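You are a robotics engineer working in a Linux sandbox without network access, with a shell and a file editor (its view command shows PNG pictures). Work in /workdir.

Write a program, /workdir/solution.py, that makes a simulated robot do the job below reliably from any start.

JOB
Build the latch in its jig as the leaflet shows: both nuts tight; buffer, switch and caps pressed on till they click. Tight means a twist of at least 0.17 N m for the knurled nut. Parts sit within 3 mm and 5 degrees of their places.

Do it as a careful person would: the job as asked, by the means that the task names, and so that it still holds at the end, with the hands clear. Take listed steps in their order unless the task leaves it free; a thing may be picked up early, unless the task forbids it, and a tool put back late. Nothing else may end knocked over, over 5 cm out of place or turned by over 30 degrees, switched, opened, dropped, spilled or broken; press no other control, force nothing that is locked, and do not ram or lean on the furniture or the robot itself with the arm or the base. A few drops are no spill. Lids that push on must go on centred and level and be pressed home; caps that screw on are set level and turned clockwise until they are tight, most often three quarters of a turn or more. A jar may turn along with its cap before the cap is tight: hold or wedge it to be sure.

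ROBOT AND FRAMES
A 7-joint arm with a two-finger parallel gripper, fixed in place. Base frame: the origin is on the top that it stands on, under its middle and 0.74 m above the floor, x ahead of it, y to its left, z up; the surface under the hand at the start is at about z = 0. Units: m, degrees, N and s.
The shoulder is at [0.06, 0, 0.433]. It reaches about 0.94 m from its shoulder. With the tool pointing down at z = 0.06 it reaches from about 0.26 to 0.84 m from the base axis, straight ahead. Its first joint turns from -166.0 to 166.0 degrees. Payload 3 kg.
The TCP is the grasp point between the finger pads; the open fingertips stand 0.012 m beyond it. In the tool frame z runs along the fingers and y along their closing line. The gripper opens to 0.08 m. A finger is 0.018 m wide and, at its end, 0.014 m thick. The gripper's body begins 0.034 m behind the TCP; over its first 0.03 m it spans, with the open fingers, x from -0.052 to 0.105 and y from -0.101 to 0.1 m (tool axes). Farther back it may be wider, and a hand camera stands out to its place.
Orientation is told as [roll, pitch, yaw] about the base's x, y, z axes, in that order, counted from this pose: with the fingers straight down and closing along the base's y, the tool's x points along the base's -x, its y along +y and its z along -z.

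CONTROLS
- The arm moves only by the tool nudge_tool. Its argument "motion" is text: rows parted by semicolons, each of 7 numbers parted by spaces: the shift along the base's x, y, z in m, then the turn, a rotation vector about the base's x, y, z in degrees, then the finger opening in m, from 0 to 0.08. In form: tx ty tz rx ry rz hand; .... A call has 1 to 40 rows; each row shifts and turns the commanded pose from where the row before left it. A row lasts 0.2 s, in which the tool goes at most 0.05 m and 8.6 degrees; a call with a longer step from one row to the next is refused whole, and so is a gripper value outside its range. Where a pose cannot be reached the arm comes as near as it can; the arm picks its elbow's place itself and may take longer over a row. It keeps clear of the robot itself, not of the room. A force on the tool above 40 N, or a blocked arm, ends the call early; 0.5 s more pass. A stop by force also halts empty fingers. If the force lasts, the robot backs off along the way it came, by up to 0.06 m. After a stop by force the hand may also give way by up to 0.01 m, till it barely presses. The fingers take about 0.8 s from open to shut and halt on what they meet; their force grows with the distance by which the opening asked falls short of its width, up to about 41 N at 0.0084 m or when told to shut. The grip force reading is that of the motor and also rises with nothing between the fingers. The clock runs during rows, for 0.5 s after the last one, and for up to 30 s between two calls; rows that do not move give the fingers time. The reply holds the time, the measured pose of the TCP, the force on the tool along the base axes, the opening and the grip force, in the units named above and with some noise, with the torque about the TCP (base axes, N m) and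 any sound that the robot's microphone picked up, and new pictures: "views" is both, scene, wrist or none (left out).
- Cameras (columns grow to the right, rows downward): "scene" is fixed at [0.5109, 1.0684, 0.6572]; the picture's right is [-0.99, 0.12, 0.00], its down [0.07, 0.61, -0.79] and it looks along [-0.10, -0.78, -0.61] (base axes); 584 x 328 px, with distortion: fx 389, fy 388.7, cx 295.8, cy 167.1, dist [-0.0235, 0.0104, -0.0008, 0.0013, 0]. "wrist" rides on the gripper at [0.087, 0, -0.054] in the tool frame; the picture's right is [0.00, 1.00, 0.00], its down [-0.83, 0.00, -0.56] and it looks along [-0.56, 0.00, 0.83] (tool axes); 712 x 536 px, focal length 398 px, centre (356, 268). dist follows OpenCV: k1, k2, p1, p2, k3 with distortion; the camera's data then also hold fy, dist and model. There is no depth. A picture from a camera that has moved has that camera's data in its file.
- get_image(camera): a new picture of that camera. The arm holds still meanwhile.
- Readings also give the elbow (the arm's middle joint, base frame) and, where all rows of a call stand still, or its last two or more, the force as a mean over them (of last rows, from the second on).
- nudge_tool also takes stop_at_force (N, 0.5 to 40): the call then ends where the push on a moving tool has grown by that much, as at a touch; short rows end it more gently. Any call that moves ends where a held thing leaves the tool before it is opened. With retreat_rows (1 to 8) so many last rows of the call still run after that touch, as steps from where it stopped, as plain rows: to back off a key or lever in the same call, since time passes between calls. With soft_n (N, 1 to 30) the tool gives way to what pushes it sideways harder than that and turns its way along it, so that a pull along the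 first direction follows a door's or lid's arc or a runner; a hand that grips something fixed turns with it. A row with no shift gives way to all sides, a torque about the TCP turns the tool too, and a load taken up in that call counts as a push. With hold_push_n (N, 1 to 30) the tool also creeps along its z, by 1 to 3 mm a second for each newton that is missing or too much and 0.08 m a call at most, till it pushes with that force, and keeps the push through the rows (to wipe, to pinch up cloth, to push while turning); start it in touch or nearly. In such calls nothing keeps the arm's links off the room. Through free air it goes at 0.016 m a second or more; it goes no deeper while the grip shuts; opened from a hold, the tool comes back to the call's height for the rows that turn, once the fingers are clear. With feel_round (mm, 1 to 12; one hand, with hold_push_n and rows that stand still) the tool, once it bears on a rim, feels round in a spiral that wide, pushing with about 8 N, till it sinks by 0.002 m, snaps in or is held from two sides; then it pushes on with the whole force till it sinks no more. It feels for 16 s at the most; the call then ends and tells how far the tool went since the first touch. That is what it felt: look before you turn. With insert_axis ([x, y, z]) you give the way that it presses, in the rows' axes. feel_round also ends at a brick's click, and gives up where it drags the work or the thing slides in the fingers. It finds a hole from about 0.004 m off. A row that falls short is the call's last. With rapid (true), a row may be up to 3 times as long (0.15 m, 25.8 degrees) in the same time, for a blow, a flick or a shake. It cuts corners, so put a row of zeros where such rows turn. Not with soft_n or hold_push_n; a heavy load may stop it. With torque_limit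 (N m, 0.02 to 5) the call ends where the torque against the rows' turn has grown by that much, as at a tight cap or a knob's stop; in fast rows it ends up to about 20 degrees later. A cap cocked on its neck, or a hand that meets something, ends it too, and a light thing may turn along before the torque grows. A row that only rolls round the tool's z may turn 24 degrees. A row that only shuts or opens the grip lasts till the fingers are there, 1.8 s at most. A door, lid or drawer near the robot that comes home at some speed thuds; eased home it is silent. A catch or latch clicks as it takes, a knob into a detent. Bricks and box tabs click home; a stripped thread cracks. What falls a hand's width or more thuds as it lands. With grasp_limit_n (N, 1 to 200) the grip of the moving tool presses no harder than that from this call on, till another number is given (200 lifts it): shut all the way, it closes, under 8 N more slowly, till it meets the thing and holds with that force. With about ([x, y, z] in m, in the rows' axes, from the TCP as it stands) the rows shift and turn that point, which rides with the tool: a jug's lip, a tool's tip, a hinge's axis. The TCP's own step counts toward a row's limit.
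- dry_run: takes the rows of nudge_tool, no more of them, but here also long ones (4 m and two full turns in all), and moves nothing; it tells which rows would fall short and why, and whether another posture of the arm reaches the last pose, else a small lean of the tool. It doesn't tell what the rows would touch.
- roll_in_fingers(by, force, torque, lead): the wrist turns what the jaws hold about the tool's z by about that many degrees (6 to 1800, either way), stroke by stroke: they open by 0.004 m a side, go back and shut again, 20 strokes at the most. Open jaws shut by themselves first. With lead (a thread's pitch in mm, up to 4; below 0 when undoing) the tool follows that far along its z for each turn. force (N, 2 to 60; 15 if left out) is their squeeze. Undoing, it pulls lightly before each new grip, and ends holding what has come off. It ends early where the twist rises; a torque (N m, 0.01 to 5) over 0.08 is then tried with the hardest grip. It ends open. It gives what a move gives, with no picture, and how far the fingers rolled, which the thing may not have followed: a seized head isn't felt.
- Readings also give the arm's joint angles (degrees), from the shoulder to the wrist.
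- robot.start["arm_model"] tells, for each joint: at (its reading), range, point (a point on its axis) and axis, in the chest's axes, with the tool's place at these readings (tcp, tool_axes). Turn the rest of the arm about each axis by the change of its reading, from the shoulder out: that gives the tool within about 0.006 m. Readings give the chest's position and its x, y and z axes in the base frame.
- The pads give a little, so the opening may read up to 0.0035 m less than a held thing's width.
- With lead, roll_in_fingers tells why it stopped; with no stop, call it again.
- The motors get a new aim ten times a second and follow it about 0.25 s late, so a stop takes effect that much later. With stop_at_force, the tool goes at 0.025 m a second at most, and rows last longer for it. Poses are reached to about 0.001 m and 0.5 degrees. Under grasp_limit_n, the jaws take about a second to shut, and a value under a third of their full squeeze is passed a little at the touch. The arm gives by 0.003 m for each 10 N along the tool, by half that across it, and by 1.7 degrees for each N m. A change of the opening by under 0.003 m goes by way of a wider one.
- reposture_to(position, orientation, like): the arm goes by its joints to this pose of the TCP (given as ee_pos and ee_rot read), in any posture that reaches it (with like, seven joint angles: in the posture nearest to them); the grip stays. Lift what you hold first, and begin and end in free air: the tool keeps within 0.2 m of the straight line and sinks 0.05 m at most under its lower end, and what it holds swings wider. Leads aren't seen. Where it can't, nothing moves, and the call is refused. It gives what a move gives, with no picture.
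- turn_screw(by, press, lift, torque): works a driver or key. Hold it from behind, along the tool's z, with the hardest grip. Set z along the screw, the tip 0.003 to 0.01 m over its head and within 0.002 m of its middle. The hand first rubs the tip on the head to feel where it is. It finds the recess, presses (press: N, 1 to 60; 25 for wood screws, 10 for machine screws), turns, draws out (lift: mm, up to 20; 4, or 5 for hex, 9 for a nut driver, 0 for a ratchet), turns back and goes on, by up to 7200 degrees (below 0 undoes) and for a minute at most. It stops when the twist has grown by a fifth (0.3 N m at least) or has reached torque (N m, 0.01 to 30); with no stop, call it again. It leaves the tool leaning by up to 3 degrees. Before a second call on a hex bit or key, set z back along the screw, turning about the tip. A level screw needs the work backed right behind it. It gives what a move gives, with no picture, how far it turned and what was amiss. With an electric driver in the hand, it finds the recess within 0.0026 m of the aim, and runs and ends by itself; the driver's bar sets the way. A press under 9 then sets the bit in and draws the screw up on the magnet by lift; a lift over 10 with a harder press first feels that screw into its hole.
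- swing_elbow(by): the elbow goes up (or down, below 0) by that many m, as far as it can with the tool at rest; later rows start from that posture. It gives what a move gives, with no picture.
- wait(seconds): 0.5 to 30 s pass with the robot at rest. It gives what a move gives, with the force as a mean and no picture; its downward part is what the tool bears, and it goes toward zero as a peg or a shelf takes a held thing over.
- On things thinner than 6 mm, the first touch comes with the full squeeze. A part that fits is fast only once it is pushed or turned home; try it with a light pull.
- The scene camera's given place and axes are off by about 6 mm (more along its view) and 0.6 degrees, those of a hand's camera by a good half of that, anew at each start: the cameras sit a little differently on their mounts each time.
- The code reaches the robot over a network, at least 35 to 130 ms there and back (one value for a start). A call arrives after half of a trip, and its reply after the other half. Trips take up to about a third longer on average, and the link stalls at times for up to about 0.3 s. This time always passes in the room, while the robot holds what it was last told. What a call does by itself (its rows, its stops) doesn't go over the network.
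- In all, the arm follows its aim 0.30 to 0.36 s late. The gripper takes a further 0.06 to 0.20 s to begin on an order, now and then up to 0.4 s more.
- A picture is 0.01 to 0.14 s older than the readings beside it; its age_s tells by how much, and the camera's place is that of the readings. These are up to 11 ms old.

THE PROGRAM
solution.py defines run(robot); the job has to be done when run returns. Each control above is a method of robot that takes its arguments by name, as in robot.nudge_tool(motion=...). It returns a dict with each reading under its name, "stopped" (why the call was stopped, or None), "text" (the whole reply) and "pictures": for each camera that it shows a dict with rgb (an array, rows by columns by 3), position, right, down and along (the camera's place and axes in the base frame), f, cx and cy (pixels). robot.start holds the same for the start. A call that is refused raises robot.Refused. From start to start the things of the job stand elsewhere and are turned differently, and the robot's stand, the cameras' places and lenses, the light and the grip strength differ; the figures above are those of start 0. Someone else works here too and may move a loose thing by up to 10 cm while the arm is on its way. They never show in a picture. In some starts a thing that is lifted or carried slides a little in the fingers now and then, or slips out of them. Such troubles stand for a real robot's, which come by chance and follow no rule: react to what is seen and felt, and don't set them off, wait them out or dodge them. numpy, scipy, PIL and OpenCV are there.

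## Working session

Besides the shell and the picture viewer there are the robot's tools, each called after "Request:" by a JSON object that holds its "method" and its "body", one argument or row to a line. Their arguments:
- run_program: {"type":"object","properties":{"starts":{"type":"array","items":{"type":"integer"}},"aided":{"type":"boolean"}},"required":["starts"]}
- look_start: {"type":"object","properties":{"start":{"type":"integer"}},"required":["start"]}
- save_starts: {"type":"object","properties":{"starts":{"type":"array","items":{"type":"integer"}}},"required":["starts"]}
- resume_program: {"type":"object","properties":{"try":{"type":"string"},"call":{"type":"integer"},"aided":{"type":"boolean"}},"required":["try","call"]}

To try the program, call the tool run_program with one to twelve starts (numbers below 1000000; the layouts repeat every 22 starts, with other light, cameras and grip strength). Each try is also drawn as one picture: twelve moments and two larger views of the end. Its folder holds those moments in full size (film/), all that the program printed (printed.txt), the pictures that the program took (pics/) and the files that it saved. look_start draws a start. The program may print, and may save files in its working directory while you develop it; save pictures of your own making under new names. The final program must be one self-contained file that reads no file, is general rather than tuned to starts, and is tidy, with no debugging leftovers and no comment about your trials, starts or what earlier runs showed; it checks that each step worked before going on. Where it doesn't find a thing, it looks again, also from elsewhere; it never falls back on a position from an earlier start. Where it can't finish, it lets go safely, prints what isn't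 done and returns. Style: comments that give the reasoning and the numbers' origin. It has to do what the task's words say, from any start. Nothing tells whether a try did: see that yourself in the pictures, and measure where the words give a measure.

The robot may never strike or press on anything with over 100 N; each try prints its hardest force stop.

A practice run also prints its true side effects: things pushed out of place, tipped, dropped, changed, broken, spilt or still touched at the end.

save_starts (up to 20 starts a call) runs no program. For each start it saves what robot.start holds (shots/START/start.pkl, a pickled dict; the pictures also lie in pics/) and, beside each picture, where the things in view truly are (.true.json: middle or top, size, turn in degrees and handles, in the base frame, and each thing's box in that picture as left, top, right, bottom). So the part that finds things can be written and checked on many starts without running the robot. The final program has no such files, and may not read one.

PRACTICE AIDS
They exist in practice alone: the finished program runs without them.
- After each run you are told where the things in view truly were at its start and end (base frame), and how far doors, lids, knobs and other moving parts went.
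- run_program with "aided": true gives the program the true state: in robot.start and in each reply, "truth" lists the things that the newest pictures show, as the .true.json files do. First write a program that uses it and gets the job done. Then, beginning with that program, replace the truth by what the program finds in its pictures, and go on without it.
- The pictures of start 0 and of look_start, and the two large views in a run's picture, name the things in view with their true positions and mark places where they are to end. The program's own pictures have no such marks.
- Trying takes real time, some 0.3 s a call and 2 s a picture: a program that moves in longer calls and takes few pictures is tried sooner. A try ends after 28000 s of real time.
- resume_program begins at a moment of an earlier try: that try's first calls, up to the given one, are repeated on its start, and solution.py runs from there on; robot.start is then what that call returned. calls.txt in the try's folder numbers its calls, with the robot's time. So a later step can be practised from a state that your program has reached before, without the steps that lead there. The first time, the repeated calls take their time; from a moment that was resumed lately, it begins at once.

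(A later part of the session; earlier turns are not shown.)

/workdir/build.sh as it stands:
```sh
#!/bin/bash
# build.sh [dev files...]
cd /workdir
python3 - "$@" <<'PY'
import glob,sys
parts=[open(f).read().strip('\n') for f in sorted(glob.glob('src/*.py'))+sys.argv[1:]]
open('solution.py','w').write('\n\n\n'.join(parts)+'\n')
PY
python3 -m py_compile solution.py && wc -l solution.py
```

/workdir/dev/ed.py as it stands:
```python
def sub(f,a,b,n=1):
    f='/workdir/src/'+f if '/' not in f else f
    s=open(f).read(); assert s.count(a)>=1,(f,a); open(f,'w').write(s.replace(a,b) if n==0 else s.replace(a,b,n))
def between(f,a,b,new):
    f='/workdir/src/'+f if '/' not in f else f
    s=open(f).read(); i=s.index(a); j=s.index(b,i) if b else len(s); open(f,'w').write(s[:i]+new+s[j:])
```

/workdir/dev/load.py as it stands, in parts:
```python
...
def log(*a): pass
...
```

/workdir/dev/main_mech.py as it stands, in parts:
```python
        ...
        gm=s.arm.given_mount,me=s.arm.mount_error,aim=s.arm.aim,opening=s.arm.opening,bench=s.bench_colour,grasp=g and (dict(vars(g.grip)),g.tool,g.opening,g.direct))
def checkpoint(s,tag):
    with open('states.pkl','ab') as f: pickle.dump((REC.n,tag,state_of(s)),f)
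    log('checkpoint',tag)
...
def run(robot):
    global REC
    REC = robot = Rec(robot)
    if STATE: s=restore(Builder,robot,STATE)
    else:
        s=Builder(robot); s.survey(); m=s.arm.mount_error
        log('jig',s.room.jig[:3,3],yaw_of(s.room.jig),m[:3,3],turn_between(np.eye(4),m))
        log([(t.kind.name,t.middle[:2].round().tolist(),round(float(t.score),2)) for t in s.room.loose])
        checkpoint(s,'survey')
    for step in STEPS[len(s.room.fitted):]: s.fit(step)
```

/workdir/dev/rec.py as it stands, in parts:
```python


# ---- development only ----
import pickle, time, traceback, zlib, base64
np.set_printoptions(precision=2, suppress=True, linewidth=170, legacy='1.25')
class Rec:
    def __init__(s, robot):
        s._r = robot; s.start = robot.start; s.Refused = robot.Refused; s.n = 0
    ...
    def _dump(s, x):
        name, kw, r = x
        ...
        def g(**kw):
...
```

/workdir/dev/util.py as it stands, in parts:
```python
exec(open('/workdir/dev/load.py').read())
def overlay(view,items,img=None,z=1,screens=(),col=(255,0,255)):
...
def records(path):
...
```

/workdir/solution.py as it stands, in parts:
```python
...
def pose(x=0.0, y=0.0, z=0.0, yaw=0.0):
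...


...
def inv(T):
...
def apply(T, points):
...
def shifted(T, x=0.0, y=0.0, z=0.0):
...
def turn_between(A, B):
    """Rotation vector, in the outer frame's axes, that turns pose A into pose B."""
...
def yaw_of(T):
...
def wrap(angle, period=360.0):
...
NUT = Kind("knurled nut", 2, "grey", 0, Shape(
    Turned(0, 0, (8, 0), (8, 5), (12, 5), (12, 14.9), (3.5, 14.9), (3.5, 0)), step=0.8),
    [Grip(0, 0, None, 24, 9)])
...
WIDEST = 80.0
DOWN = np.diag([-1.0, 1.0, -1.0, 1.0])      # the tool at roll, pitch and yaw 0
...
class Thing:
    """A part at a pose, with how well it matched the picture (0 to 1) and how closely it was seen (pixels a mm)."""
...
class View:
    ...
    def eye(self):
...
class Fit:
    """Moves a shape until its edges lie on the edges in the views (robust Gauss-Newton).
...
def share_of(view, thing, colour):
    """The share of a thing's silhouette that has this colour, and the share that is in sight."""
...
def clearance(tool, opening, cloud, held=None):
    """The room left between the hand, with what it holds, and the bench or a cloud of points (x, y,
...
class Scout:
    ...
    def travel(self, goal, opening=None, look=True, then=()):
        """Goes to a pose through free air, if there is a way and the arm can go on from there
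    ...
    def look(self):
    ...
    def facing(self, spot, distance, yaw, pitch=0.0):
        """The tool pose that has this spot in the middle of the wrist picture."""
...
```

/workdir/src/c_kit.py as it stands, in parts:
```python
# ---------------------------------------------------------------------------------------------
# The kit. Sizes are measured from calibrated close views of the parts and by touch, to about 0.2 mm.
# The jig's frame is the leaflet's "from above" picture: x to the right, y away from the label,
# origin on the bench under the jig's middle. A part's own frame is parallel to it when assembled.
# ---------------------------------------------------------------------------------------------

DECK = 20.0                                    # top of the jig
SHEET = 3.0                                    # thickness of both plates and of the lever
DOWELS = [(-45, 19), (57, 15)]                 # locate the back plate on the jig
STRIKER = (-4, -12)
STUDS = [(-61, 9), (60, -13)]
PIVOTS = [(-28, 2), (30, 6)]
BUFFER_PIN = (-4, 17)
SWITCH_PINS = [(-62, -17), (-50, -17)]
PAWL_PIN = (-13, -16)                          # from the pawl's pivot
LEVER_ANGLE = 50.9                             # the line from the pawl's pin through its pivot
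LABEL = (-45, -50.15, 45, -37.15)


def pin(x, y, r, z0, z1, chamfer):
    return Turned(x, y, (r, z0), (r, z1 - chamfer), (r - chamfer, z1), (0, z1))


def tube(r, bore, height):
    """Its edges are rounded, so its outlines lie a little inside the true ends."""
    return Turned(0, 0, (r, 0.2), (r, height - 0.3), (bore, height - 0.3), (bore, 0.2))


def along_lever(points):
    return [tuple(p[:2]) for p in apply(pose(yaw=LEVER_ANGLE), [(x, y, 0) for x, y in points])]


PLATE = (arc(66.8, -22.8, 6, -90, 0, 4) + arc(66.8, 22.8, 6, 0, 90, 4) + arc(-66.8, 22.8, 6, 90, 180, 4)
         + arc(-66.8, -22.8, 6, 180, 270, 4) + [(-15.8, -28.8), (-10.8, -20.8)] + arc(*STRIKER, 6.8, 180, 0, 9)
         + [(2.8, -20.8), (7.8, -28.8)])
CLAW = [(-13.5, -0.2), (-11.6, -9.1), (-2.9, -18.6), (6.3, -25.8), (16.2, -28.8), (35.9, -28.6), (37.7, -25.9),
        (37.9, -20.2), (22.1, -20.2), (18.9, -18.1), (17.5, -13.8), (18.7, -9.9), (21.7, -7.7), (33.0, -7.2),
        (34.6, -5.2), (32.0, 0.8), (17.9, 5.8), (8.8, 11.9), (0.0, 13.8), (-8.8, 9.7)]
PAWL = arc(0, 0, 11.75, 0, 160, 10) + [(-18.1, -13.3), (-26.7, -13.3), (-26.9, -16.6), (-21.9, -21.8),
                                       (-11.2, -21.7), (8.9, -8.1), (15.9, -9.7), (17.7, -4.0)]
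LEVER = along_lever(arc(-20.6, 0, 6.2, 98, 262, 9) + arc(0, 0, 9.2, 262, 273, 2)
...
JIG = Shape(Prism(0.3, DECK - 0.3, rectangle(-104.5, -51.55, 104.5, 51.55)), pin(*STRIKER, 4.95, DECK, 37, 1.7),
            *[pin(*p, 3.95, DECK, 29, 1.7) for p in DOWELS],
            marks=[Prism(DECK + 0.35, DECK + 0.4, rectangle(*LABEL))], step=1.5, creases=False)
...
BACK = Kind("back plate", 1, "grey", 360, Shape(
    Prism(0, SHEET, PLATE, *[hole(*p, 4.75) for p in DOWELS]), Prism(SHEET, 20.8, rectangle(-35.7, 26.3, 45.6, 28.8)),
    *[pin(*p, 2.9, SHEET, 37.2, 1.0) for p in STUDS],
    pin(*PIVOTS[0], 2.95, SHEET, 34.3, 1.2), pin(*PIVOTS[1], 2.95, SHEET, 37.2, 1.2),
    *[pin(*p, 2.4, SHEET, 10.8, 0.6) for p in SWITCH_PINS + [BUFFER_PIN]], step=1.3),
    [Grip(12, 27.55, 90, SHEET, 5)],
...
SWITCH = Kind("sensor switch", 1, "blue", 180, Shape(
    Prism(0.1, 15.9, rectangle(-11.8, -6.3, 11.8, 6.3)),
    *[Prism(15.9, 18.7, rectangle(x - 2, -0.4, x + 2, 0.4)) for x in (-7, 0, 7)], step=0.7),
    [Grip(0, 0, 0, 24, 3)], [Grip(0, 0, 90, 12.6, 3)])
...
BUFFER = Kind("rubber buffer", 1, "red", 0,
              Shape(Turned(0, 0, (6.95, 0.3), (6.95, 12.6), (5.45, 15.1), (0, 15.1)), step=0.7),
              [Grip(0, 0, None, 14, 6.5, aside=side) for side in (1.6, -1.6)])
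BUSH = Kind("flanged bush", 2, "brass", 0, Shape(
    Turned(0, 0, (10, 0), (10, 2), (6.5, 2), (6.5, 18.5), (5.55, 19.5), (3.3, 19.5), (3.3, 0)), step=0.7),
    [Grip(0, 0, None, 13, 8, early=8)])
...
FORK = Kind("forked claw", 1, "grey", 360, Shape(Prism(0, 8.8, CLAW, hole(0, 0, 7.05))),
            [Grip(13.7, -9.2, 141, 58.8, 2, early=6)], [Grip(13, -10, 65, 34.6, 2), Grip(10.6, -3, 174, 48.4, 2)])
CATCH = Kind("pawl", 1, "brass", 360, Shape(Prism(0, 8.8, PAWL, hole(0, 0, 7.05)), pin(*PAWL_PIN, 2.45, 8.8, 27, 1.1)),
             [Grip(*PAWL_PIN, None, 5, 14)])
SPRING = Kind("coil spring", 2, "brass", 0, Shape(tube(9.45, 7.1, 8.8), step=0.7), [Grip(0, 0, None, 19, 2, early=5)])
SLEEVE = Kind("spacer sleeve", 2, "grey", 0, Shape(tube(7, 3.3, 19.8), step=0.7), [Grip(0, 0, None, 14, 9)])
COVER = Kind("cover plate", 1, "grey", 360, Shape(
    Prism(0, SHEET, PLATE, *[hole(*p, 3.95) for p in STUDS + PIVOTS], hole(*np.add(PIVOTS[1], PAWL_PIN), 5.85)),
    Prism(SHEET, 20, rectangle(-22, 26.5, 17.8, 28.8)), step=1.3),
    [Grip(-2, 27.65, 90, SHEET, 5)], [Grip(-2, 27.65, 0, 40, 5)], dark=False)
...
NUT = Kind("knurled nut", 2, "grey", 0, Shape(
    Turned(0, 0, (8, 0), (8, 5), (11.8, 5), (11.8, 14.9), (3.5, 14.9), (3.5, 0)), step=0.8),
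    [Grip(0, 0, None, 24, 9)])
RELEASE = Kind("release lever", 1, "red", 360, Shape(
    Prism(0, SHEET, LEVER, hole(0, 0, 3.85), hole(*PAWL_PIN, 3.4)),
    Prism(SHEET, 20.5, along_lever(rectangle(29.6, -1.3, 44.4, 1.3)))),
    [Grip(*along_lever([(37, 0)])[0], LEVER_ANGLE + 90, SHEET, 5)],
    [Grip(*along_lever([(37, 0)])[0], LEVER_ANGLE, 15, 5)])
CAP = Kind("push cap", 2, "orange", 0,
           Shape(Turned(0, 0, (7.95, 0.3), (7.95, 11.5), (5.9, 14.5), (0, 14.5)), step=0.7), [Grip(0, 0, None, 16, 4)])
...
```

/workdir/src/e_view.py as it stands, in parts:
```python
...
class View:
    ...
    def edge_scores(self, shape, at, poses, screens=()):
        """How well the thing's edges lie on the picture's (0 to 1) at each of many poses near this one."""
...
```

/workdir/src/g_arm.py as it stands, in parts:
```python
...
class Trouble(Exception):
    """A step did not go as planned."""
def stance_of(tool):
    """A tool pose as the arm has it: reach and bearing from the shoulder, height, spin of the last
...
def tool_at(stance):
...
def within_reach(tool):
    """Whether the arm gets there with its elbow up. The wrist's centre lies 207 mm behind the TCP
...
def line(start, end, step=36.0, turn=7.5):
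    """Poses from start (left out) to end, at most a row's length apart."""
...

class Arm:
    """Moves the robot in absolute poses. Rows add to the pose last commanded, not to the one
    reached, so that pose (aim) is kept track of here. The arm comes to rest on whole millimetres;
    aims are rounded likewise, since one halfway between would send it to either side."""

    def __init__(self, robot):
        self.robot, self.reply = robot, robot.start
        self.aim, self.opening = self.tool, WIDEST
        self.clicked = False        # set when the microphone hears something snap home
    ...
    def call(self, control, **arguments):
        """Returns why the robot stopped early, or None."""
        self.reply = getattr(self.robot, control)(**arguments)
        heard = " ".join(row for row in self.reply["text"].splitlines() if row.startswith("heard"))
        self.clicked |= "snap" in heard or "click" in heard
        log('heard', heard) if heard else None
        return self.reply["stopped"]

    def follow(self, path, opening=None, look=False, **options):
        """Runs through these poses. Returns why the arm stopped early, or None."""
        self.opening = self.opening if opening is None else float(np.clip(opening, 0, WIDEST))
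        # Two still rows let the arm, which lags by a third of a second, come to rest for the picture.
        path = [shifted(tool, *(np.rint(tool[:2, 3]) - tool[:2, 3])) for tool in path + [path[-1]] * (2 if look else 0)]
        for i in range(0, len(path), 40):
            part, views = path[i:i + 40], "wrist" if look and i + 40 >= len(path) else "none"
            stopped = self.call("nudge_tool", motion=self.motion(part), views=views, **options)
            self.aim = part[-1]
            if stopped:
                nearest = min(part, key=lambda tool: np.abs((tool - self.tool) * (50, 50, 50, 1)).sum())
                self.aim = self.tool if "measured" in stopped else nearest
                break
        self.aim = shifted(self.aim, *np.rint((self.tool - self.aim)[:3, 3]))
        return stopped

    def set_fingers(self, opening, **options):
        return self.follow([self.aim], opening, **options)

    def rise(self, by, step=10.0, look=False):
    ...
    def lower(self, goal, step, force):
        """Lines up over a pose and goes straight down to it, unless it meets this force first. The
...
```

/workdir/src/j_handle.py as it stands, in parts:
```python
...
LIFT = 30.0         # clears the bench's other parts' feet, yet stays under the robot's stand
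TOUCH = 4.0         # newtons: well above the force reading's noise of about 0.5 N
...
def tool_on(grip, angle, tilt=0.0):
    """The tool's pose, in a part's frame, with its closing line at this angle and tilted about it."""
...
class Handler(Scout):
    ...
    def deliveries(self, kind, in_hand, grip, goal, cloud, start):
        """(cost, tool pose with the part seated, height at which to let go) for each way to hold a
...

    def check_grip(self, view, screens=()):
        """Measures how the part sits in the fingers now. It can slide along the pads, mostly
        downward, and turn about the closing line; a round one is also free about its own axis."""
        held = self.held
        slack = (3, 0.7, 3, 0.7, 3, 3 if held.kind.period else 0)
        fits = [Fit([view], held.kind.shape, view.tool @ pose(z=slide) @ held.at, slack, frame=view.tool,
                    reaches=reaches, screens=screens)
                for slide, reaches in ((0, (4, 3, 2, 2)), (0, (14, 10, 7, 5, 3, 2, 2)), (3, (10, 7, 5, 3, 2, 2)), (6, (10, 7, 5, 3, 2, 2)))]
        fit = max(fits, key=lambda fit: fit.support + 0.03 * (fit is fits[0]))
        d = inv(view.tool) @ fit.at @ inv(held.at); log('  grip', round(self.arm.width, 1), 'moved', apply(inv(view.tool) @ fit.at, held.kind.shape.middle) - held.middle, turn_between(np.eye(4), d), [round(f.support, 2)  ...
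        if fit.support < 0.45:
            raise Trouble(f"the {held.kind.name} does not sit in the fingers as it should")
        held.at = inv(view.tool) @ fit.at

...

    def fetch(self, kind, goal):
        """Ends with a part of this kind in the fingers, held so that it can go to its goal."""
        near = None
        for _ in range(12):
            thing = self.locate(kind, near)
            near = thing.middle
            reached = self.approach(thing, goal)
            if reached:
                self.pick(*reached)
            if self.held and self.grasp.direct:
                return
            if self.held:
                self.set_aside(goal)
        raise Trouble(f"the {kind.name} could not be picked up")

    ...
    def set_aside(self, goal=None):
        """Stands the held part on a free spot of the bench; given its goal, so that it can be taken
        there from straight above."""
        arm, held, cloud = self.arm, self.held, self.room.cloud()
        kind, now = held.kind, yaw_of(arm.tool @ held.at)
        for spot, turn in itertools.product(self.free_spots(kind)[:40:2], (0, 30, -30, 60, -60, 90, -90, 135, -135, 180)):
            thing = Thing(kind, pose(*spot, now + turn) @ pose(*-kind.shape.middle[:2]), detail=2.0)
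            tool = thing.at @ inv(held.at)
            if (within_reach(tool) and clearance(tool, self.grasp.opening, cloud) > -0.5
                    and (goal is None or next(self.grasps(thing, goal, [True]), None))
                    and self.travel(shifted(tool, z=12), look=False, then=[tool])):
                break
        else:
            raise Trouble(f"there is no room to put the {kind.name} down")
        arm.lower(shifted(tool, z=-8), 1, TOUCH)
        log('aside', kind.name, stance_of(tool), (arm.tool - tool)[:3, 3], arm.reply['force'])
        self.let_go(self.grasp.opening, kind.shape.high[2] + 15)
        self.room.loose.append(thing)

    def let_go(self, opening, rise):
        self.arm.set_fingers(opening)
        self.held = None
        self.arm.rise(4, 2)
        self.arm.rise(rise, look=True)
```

```bash
cd /workdir; cat > /tmp/e.py <<'E'
exec(open('/workdir/dev/ed.py').read())
sub('c_kit.py','(8, 5), (11.8, 5), (11.8, 14.9), (3.5, 14.9)','(8, 5), (12, 5), (12, 14.9), (3.5, 14.9)')
sub('g_arm.py','''        log('heard', heard) if heard else None
''','''        log_call(self, control, heard)
''')
sub('g_arm.py','''    def set_fingers(self, opening, **options):
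        return self.follow([self.aim], opening, **options)
''','''    def set_fingers(self, opening, look=False):
        return self.follow([self.aim], opening, look)

    def roll(self, by, step=22.0, **options):
        """Turns the hand about its own axis, clockwise from above."""
        turns = np.linspace(0, by, math.ceil(abs(by) / step) + 1)[1:]
        return self.follow([self.aim @ pose(yaw=turn) for turn in turns] or [self.aim], **options)
''')
between('j_handle.py','    def check_grip(','    def fetch(','''    def check_grip(self, screens=()):
        """Measures how the part sits in the fingers now, and returns the view. A shift along the
        line of sight hardly shows, so a plain slide down the pads is the preferred explanation."""
        held, shape = self.held, self.held.kind.shape
        if self.arm.width < 0.5 * self.grasp.grip.width:
            raise Trouble(f"the {held.kind.name} slipped out of the fingers")
        view = self.look()
        step = min(1.0, math.degrees(0.5 / shape.radius))
        turns = np.arange(-round(15 / step), round(15 / step) + 1) * step
        slips = np.array(list(itertools.product(np.arange(-1.5, 1.6, 0.5), np.arange(-4, 10, 0.25), turns)))
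        moves = np.tile(np.eye(4), (len(slips), 1, 1))
        moves[:, :3, :3] = Rotation.from_euler("y", slips[:, 2:], degrees=True).as_matrix()
        moves[:, ::2, 3] = slips[:, :2]
        poses = view.tool @ moves @ held.at
        best = np.argmax(view.edge_scores(shape, view.tool @ held.at, poses, screens) - np.abs(slips) @ (0.04, 0.002, 0.005))
        fit = Fit([view], shape, poses[best], (0.015 * shape.radius, 0.5, 1, 0.7, 0.7, 2 if held.kind.period else 0),
                  frame=view.tool, reaches=(2.5, 2, 1.5), screens=screens)
        log('  grip', round(self.arm.width, 1), slips[best], 'moved', (inv(view.tool) @ fit.at @ inv(held.at))[:3, 3], turn_between(held.at, inv(view.tool) @ fit.at), round(fit.support, 2))
        if fit.support < 0.4:
            raise Trouble(f"the {held.kind.name} does not sit in the fingers as it should")
        held.at = inv(view.tool) @ fit.at
        return view

    def pick(self, thing, grasp):
        """Grips a thing and lifts it, unless the fingers meet something on the way down or shut on nothing."""
        arm, grip = self.arm, grasp.grip
        if not arm.lower(grasp.tool, 3, TOUCH):
            arm.set_fingers(0, look=True)
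            if arm.width > 0.6 * grip.width:
                # While it still stands on the bench, one picture tells just how the pads have taken it.
                view = self.look()
                in_hand = inv(view.tool) @ thing.at
                centred = view.tool @ pose(y=-apply(in_hand, grip.place)[1]) @ in_hand
                skew = 0 if grip.angle is None else wrap(yaw_of(inv(thing.at) @ view.tool @ DOWN) + 90 - grip.angle, 180)
                starts = [pose(*centred[:2, 3], thing.at[2, 3], yaw_of(thing.at)) @ pose(*grip.place, share * skew) @ pose(*-grip.place)
                          for share in (1, 0.5, 0)]
                fit = max((Fit([view], thing.kind.shape, at, (2, 2, 0, 0, 0, 4 if thing.kind.period else 0), reaches=reaches)
                           for at in starts for reaches in ((3, 2, 2), (8, 6, 4, 3, 2, 2))), key=lambda fit: fit.support)
                self.held, self.grasp = Thing(thing.kind, inv(view.tool) @ fit.at), grasp
                self.room.loose.remove(thing)
                log('shut', round(arm.width, 1), grip.width, arm.reply['grasp_force'], arm.reply['force'], 'middle', self.held.middle, 'moved', apply(fit.at, grip.place) - apply(thing.at, grip.place), round(yaw_of(inv(thing.at) @ fit.at), 1), round(fit.support, 2))
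                stopped = arm.rise(LIFT)
                if stopped:
                    raise Trouble(f"the {thing.kind.name} was not lifted: {stopped}")
                return
            arm.set_fingers(grasp.opening)
        log('MISSED', thing.kind.name, (arm.tool - grasp.tool)[:3, 3], arm.width)
        arm.rise(LIFT)

''')
between('j_handle.py','        arm.lower(shifted(tool, z=-8), 1, TOUCH)','    def let_go','''        self.check_grip()
        tool = thing.at @ inv(held.at)
        arm.lower(shifted(tool, z=-4), 1, TOUCH)
        log('aside', kind.name, stance_of(tool), (arm.tool - tool)[:3, 3], arm.reply['force'])
        self.let_go(self.grasp.opening, kind.shape.high[2] + 15)
        self.room.loose.append(thing)

''')
sub('j_handle.py','self.travel(shifted(tool, z=12), look=False, then=[tool])','self.travel(shifted(tool, z=15), then=[tool])')
sub('j_handle.py','''    def let_go(self, opening, rise):''','''    def let_go(self, opening, rise, look=False):''')
sub('j_handle.py','self.arm.rise(rise, look=True)','self.arm.rise(rise, look=look)')
open('/workdir/src/k_build.py','w').write('''# ---------------------------------------------------------------------------------------------
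# Building the latch
# ---------------------------------------------------------------------------------------------

TIGHT = 0.24        # N m: the job asks for 0.17, and the torque reading is good to about 0.02


class Step:
    def __init__(self, kind, place, level, pin_top, action=None):
        self.kind, self.place, self.action = kind, place, action
        self.level = level                  # of the part's foot, over the jig's deck
        self.entry = pin_top - level        # how far above its seat it meets what it goes onto


# The leaflet's steps. The levels add up the parts below: plate 3, flange 2, claw 9, sleeve 20, cover 3, lever 3.
STEPS = [Step(BACK, (0, 0), 0, 9),
         Step(SWITCH, np.mean(SWITCH_PINS, 0), 3, 11, "press"), Step(BUFFER, BUFFER_PIN, 3, 11, "press"),
         Step(BUSH, PIVOTS[0], 3, 34.3), Step(BUSH, PIVOTS[1], 3, 37.3),
         Step(FORK, PIVOTS[0], 5, 22.5), Step(CATCH, PIVOTS[1], 5, 22.5),
         *[Step(SPRING, p, 14, 22.5) for p in PIVOTS], *[Step(SLEEVE, p, 3, 37.3) for p in STUDS],
         Step(COVER, (0, 0), 23, 37.3), *[Step(NUT, p, 26, 37.3, "screw") for p in STUDS],
         Step(RELEASE, PIVOTS[1], 26, 37.3),
         Step(CAP, PIVOTS[0], 26, 34.3, "press"), Step(CAP, PIVOTS[1], 29, 37.3, "press")]


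class Builder(Handler):
    def screens(self, but=None):
        """What may hide a thing in the latch from the camera."""
        things = [(thing.kind.shape, thing.at) for thing in self.room.fitted if thing is not but]
        if self.held not in (None, but):
            things.append((self.held.kind.shape, self.arm.tool @ self.held.at))
        return things + [(JIG, self.room.jig)]

    def goal_of(self, step):
        fitted = self.room.fitted
        plate = fitted[0].at if fitted else shifted(self.room.jig, z=DECK)
        goal = plate @ pose(*step.place, step.level)
        if step.kind is RELEASE:
            pawl = next(thing for thing in fitted if thing.kind is CATCH)
            goal = pose(*goal[:3, 3], yaw_of(pawl.at))
        return goal

    def track_plate(self, view):
        """The back plate has 0.8 mm of play on its dowels and shifts as parts are pushed on."""
        if self.room.fitted:
            plate = self.room.fitted[0]
            fit = Fit([view], BACK.shape, plate.at, (0.5, 0.5, 0, 0, 0, 0.5), reaches=(4, 3, 2, 2), screens=self.screens(plate))
            log('  plate', (inv(self.room.jig) @ fit.at)[:2, 3], round(yaw_of(inv(self.room.jig) @ fit.at), 2), round(fit.support, 2), fit.count)
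            if fit.support > 0.5 and fit.count > 60:
                move = fit.at @ inv(plate.at)
                for thing in self.room.fitted:
                    thing.at = move @ thing.at

    def height_over(self, goal):
        return (self.arm.tool @ self.held.at - goal)[2, 3]

    def feel(self, force):
        self.arm.follow([self.arm.aim] * 3, hold_push_n=force, feel_round=3)

    def clear_height(self):
        """The level at which a part's foot passes over the latch as it stands."""
        return 12 + max([JIG.high[2]] + [apply(thing.at, thing.kind.shape.high)[2] for thing in self.room.fitted])

    def seat(self, step):
        """Lowers the held part onto its pins. Returns its goal, as last measured."""
        arm, grip, goal = self.arm, self.grasp.grip, self.goal_of(step)
        clear = self.clear_height() - goal[2, 3]
        # A nut starts with the wrist wound back, so that the first stroke is a long one.
        start = tool_at(np.r_[stance_of(arm.tool)[:3], 160, 0, 0]) if step.action == "screw" else arm.tool
        for _, tool, early in self.deliveries(step.kind, self.held.at, grip, goal, self.room.cloud(), start)[:8]:
            if self.travel(shifted(tool, z=clear), then=[tool]):
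                break
        else:
            raise Trouble(f"the {step.kind.name} cannot be brought to its place")
        turned = inv(goal) @ tool @ self.held.at
        self.track_plate(self.check_grip())
        goal = self.goal_of(step)
        tool = goal @ turned @ inv(self.held.at)
        log('over', stance_of(tool), 'early', early, 'room', round(clearance(shifted(tool, z=early), grip.width, self.room.cloud()), 1), arm.reply['joint angles'])
        arm.lower(shifted(tool, z=step.entry + 4), 3, TOUCH)
        arm.clicked = False
        arm.lower(shifted(tool, z=early or -3), 1, TOUCH)
        log('seat', 'err', (arm.tool - tool)[:3, 3], turn_between(tool, arm.tool), arm.reply['force'], 'height', round(self.height_over(goal), 1))
        checkpoint(self, 'seat ' + step.kind.name)
        allowed = {None: early + 1.5, "press": 4, "screw": step.entry - 3}[step.action]
        if self.height_over(goal) > allowed:
            self.check_grip(self.screens(self.held))
        if self.height_over(goal) > allowed:
            self.feel(15 if step.action == "press" else 8)
            log('felt', 'err (tool axes)', (inv(tool) @ arm.tool)[:3, 3], 'height', round(self.height_over(goal), 1))
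            if self.height_over(goal) > allowed + 2.5:
                raise Trouble(f"the {step.kind.name} did not go on")
        return goal

    def press(self, goal):
        arm = self.arm
        for force in (8, 12, 16, 22, 28):
            if arm.clicked:
                break
            arm.follow([arm.aim] * 6, hold_push_n=force)
            log('press', force, round(self.height_over(goal), 1), arm.reply['force'], arm.clicked)
        if not arm.clicked:
            raise Trouble(f"the {self.held.kind.name} did not click")
        # The arm gives by 0.3 mm a newton; it would jump forward by that much when the fingers open.
        arm.rise(max(0.3 * arm.reply["force"][2] - 0.5, 0))

    def free_spins(self, tool, opening):
        """The longest range through which the hand can turn at this pose."""
        place, cloud = stance_of(tool)[:3], self.room.cloud()
        tools = {spin: tool_at(np.r_[place, spin, 0, 0]) for spin in range(-90, 181, 10)}
        runs = itertools.groupby(tools, lambda spin: within_reach(tools[spin]) and clearance(tools[spin], opening, cloud) > 0)
        spins = max((list(run) for free, run in runs if free), key=len, default=[])
        if len(spins) < 6:
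            raise Trouble("there is no room to turn the nut")
        return spins[0], spins[-1]

    def nut_height(self, goal, expected):
        """How far above its seat the nut between the open fingers stands."""
        view, heights = self.look(), expected + np.arange(-7, 4, 0.1)
        scores = view.edge_scores(NUT.shape, shifted(goal, z=expected), np.array([shifted(goal, z=z) for z in heights]))
        return heights[np.argmax(scores - 0.005 * np.abs(heights - expected))]

    def tighten(self):
        """Turns on in small steps with the full grip. Returns whether the twist became tight."""
        arm = self.arm
        arm.set_fingers(0)
        for _ in range(25):
            arm.roll(3, 1.5)
            log('   twist', arm.reply['wrist_torque'], arm.reply['force'], round(stance_of(arm.tool)[3], 1))
            if arm.reply["wrist_torque"][2] > TIGHT:
                return True
        return False

    def screw_on(self, goal):
        """Runs the nut down in strokes with a light grip, whose pads slip before the thread can
        come to harm, and measures its height after each."""
        arm, grip = self.arm, self.grasp.grip
        loose, light = grip.width + 4, grip.width - 3         # 3 mm short of the width is about 15 N
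        home = goal @ tool_on(grip, 0)
        low, high = self.free_spins(home, loose)
        height, nut = self.height_over(goal), arm.tool @ self.held.at
        turns = np.arange(0, min(stance_of(arm.tool)[3] - low, 200), 7.5)
        arm.set_fingers(light)
        arm.follow([shifted(nut, z=-turn / 200) @ pose(yaw=-turn) @ inv(self.held.at) for turn in turns] or [arm.aim], torque_limit=0.15)
        log('first', low, high, round(height, 1), arm.reply['force'], arm.reply['wrist_torque'])
        self.held, resists = None, False
        for _ in range(25):
            arm.set_fingers(loose)
            arm.follow(line(arm.aim, tool_at(np.r_[stance_of(shifted(home, z=height))[:3], stance_of(arm.aim)[3], 0, 0]), 5, 2))
            arm.roll(stance_of(arm.aim)[3] - (high - 20 * resists), look=True)
            height = self.nut_height(goal, height)
            log('stroke', 'height', round(height, 2), 'off', (arm.tool - home)[:3, 3], arm.reply['time'], arm.reply['joint angles'])
            checkpoint(self, 'stroke')
            arm.follow(line(arm.aim, shifted(arm.aim, z=home[2, 3] + max(height, 0) - arm.tool[2, 3]), 5))
            if resists and self.tighten():
                return
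            arm.set_fingers(light)
            # The hand presses lightly until the thread has surely caught.
            arm.rise(-0.8 if height > 5 else -0.3)
            resists = bool(arm.roll(stance_of(arm.aim)[3] - low, 22 if height > 1.6 else 8, torque_limit=0.08))
            log('  turned', resists, round(stance_of(arm.tool)[3]), arm.reply['force'], arm.reply['wrist_torque'], round(arm.width, 1), arm.reply['grasp_force'])
        raise Trouble("the nut did not get tight")

    def fit(self, step):
        self.fetch(step.kind, self.goal_of(step))
        goal = self.seat(step)
        if step.action == "press":
            self.press(goal)
        at = self.arm.tool @ self.held.at
        if step.action == "screw":
            self.screw_on(goal)
        thing = Thing(step.kind, pose(*at[:2, 3], goal[2, 3], yaw_of(at)))
        self.let_go(self.arm.width + 4, self.clear_height() - goal[2, 3] + 15, look=True)
        view = self.look()
        fit = Fit([view], step.kind.shape, thing.at, (1, 1, 0, 0, 0, 3 if step.kind.period else 0), reaches=(4, 3, 2, 2), screens=self.screens())
        log('placed', step.kind.name, (inv(goal) @ fit.at)[:2, 3], round(yaw_of(inv(goal) @ fit.at), 2), 'support', round(fit.support, 2), fit.count, 'colour', np.array(share_of(view, Thing(step.kind, fit.at), view.colours[step.kind.colour])), 'hand said', (inv(goal) @ thing.at)[:2, 3], self.arm.reply['time'])
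        thing.at = fit.at
        self.room.fitted.append(thing)
        checkpoint(self, step.kind.name)

    def recover(self, step):
        """Gets the hand clear and empty after a step has gone wrong."""
        arm = self.arm
        if self.held and arm.width < 0.5 * self.grasp.grip.width:
            self.held = None
        if not self.held:
            arm.set_fingers(max(arm.opening, arm.width + 4))
        if (np.abs(apply(inv(self.room.jig), arm.tool[:3, 3])[:2]) < JIG.high[:2]).all():
            arm.rise(max(0.0, self.clear_height() + 25 - arm.tool[2, 3]), 4)
        if self.held:
            self.set_aside(self.goal_of(step))
        log_scene(self)

    def build(self):
        for step in STEPS[len(self.room.fitted):]:
            for attempts_left in range(3, -1, -1):
                try:
                    self.fit(step)
                    break
                except Trouble as trouble:
                    log('TROUBLE', trouble, self.arm.tool[:3, 3], self.arm.width)
                    checkpoint(self, 'trouble')
                    self.recover(step)
                    if not attempts_left:
                        raise
''')
between('/workdir/dev/main_mech.py','    for step in STEPS[',None,'''    try: s.build()
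    except Trouble as e: log('GAVE UP',e); print('gave up',e)
    else: log('DONE',s.arm.reply['time'])
def log_call(arm,control,heard):
    if heard: log('  ',heard)
    st=arm.reply['stopped']
    if st and 'has grown' not in st and 'grew' not in st: log('   stopped:',st[:150])
def log_scene(s):
    spot=s.arm.tool[:3,3]*(1,1,0); b=stance_of(s.arm.tool)
    s.robot.get_image(camera='wrist')
    for spin in (b[3],b[3]+60 if b[3]<60 else b[3]-60):
        t=s.facing(spot,190,b[1]+spin)
        if within_reach(t) and clearance(t,WIDEST,s.room.cloud())>10 and s.travel(t,WIDEST): log('scene view')
''')
sub('/workdir/dev/load.py','def checkpoint','def log_call(*a): pass\ndef checkpoint')
E
python3 /tmp/e.py; ./build.sh dev/rec.py dev/main_mech.py; python3 -m pyflakes solution.py 2>&1 | head; cat > /tmp/a.py <<'E'
exec(open('/workdir/dev/util.py').read())
R=records('runs/018_start0')
print({r[2]['stopped'][:200] for r in R if isinstance(r[2],dict) and r[2].get('stopped')})
E
python3 /tmp/a.py
```

```text
1666 solution.py
python3.13: No module named pyflakes
{"stopped in row 18: the force on the tool changed by as much as was asked; the commanded pose now lies on the row's line, as far along as the tool got", "stopped in row 14: the force on the tool changed by as much as was asked; the commanded pose now lies on the row's line, as far along as the tool got", "stopped in row 17: the force on the tool changed by as much as was asked; the commanded pose now lies on the row's line, as far along as the tool got", "stopped in row 8: the force on the tool changed by as much as was asked; the commanded pose now lies on the row's line, as far along as the tool got", "stopped in row 10: the force on the tool changed by as much as was asked; the commanded pose now lies on the row's line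, as far along as the tool got", 'the twist at the wrist rose to the torque asked for', "stopped in row 23: the force on the tool changed by as much as was asked; the commanded pose now lies on the row's line, as far along as the tool got", "stopped in row 15: the force on the tool changed by as much as was asked; the commanded pose now lies on the row's line, as far along as the tool got", "stopped in row 16: the force on the tool changed by as much as was asked; the commanded pose now lies on the row's line, as far along as the tool got", 'stopped in row 3: it sank and bears again, or is held from two sides; the commanded pose is now the measured one', "stopped in row 40: the force on the tool changed by as much as was asked; the commanded pose now lies on the row's line, as far along as the tool got", "stopped in row 3: the force on the tool changed by as much as was asked; the commanded pose now lies on the row's line, as far along as the tool got", "stopped in row 20: the force on the tool changed by as much as was asked; the commanded pose now lies on the row's line, as far along as the tool got", "stopped in row 25: the force on the tool changed by as much as was asked; the commanded pose now lies on the row's line, as far along as the tool got"}
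```

```bash
cd /workdir; cat > /tmp/e.py <<'E'
exec(open('/workdir/dev/ed.py').read())
between('g_arm.py','''            self.aim = part[-1]
''','''    def set_fingers''','''            if stopped:
                # The commanded pose now is the measured one, or lies on the rows' line next to it.
                way = [tool for a, b in zip([self.aim] + part, part) for tool in [a] + line(a, b, 0.25, 0.25)]
                nearest = min(way, key=lambda tool: np.square((tool - self.tool) * (100, 100, 100, 1)).sum())
                self.aim = self.tool if "measured" in stopped else nearest
                break
            self.aim = part[-1]
        self.aim = shifted(self.aim, *np.rint((self.tool - self.aim)[:3, 3]))
        if np.linalg.norm(turn_between(self.aim, self.tool)) > 1.5:
            log('   resync', turn_between(self.aim, self.tool))
            self.aim[:3, :3] = self.tool[:3, :3]
        return stopped

''')
sub('g_arm.py','''                way = [tool for a, b in zip([self.aim] + part, part) for tool in [a] + line(a, b, 0.25, 0.25)]
                nearest = min(way, key=lambda tool: np.square((tool - self.tool) * (100, 100, 100, 1)).sum())
                self.aim = self.tool if "measured" in stopped else nearest
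''','''                self.aim = self.tool if "measured" in stopped else nearest_on([self.aim] + part, self.tool)
''')
sub('g_arm.py','''class Arm:''','''def nearest_on(path, tool):
    """The pose on a path, between its rows too, that is nearest to this one."""
    def gap(other):
        return np.square((other - tool) * (100, 100, 100, 1)).sum()

    i = min(range(len(path)), key=lambda i: gap(path[i]))
    return min([path[i]] + [p for other in path[max(i - 1, 0):i + 2] for p in line(path[i], other, 0.5, 0.25)], key=gap)


class Arm:''')
sub('g_arm.py','''        self.reply = getattr(self.robot, control)(**arguments)
''','''        try:
            self.reply = getattr(self.robot, control)(**arguments)
        except self.robot.Refused as refusal:
            raise Trouble(f"the robot refused a move: {refusal}") from refusal
''')
sub('k_build.py','(high - 20 * resists)','high')
sub('k_build.py','''        arm.set_fingers(0)
        for _ in range(25):
            arm.roll(3, 1.5)''','''        arm.set_fingers(self.grasp.grip.width - 6)
        for _ in range(30):
            arm.roll(3, 1, torque_limit=0.2)''')
sub('k_build.py','if arm.reply["wrist_torque"][2] > TIGHT','if abs(arm.reply["wrist_torque"][2]) > TIGHT')
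sub('/workdir/dev/main_mech.py',"if st and 'has grown' not in st and 'grew' not in st","if st and 'force on the tool changed' not in st")
E
python3 /tmp/e.py; ./build.sh dev/rec.py dev/main_mech.py
```

```text
1681 solution.py
```

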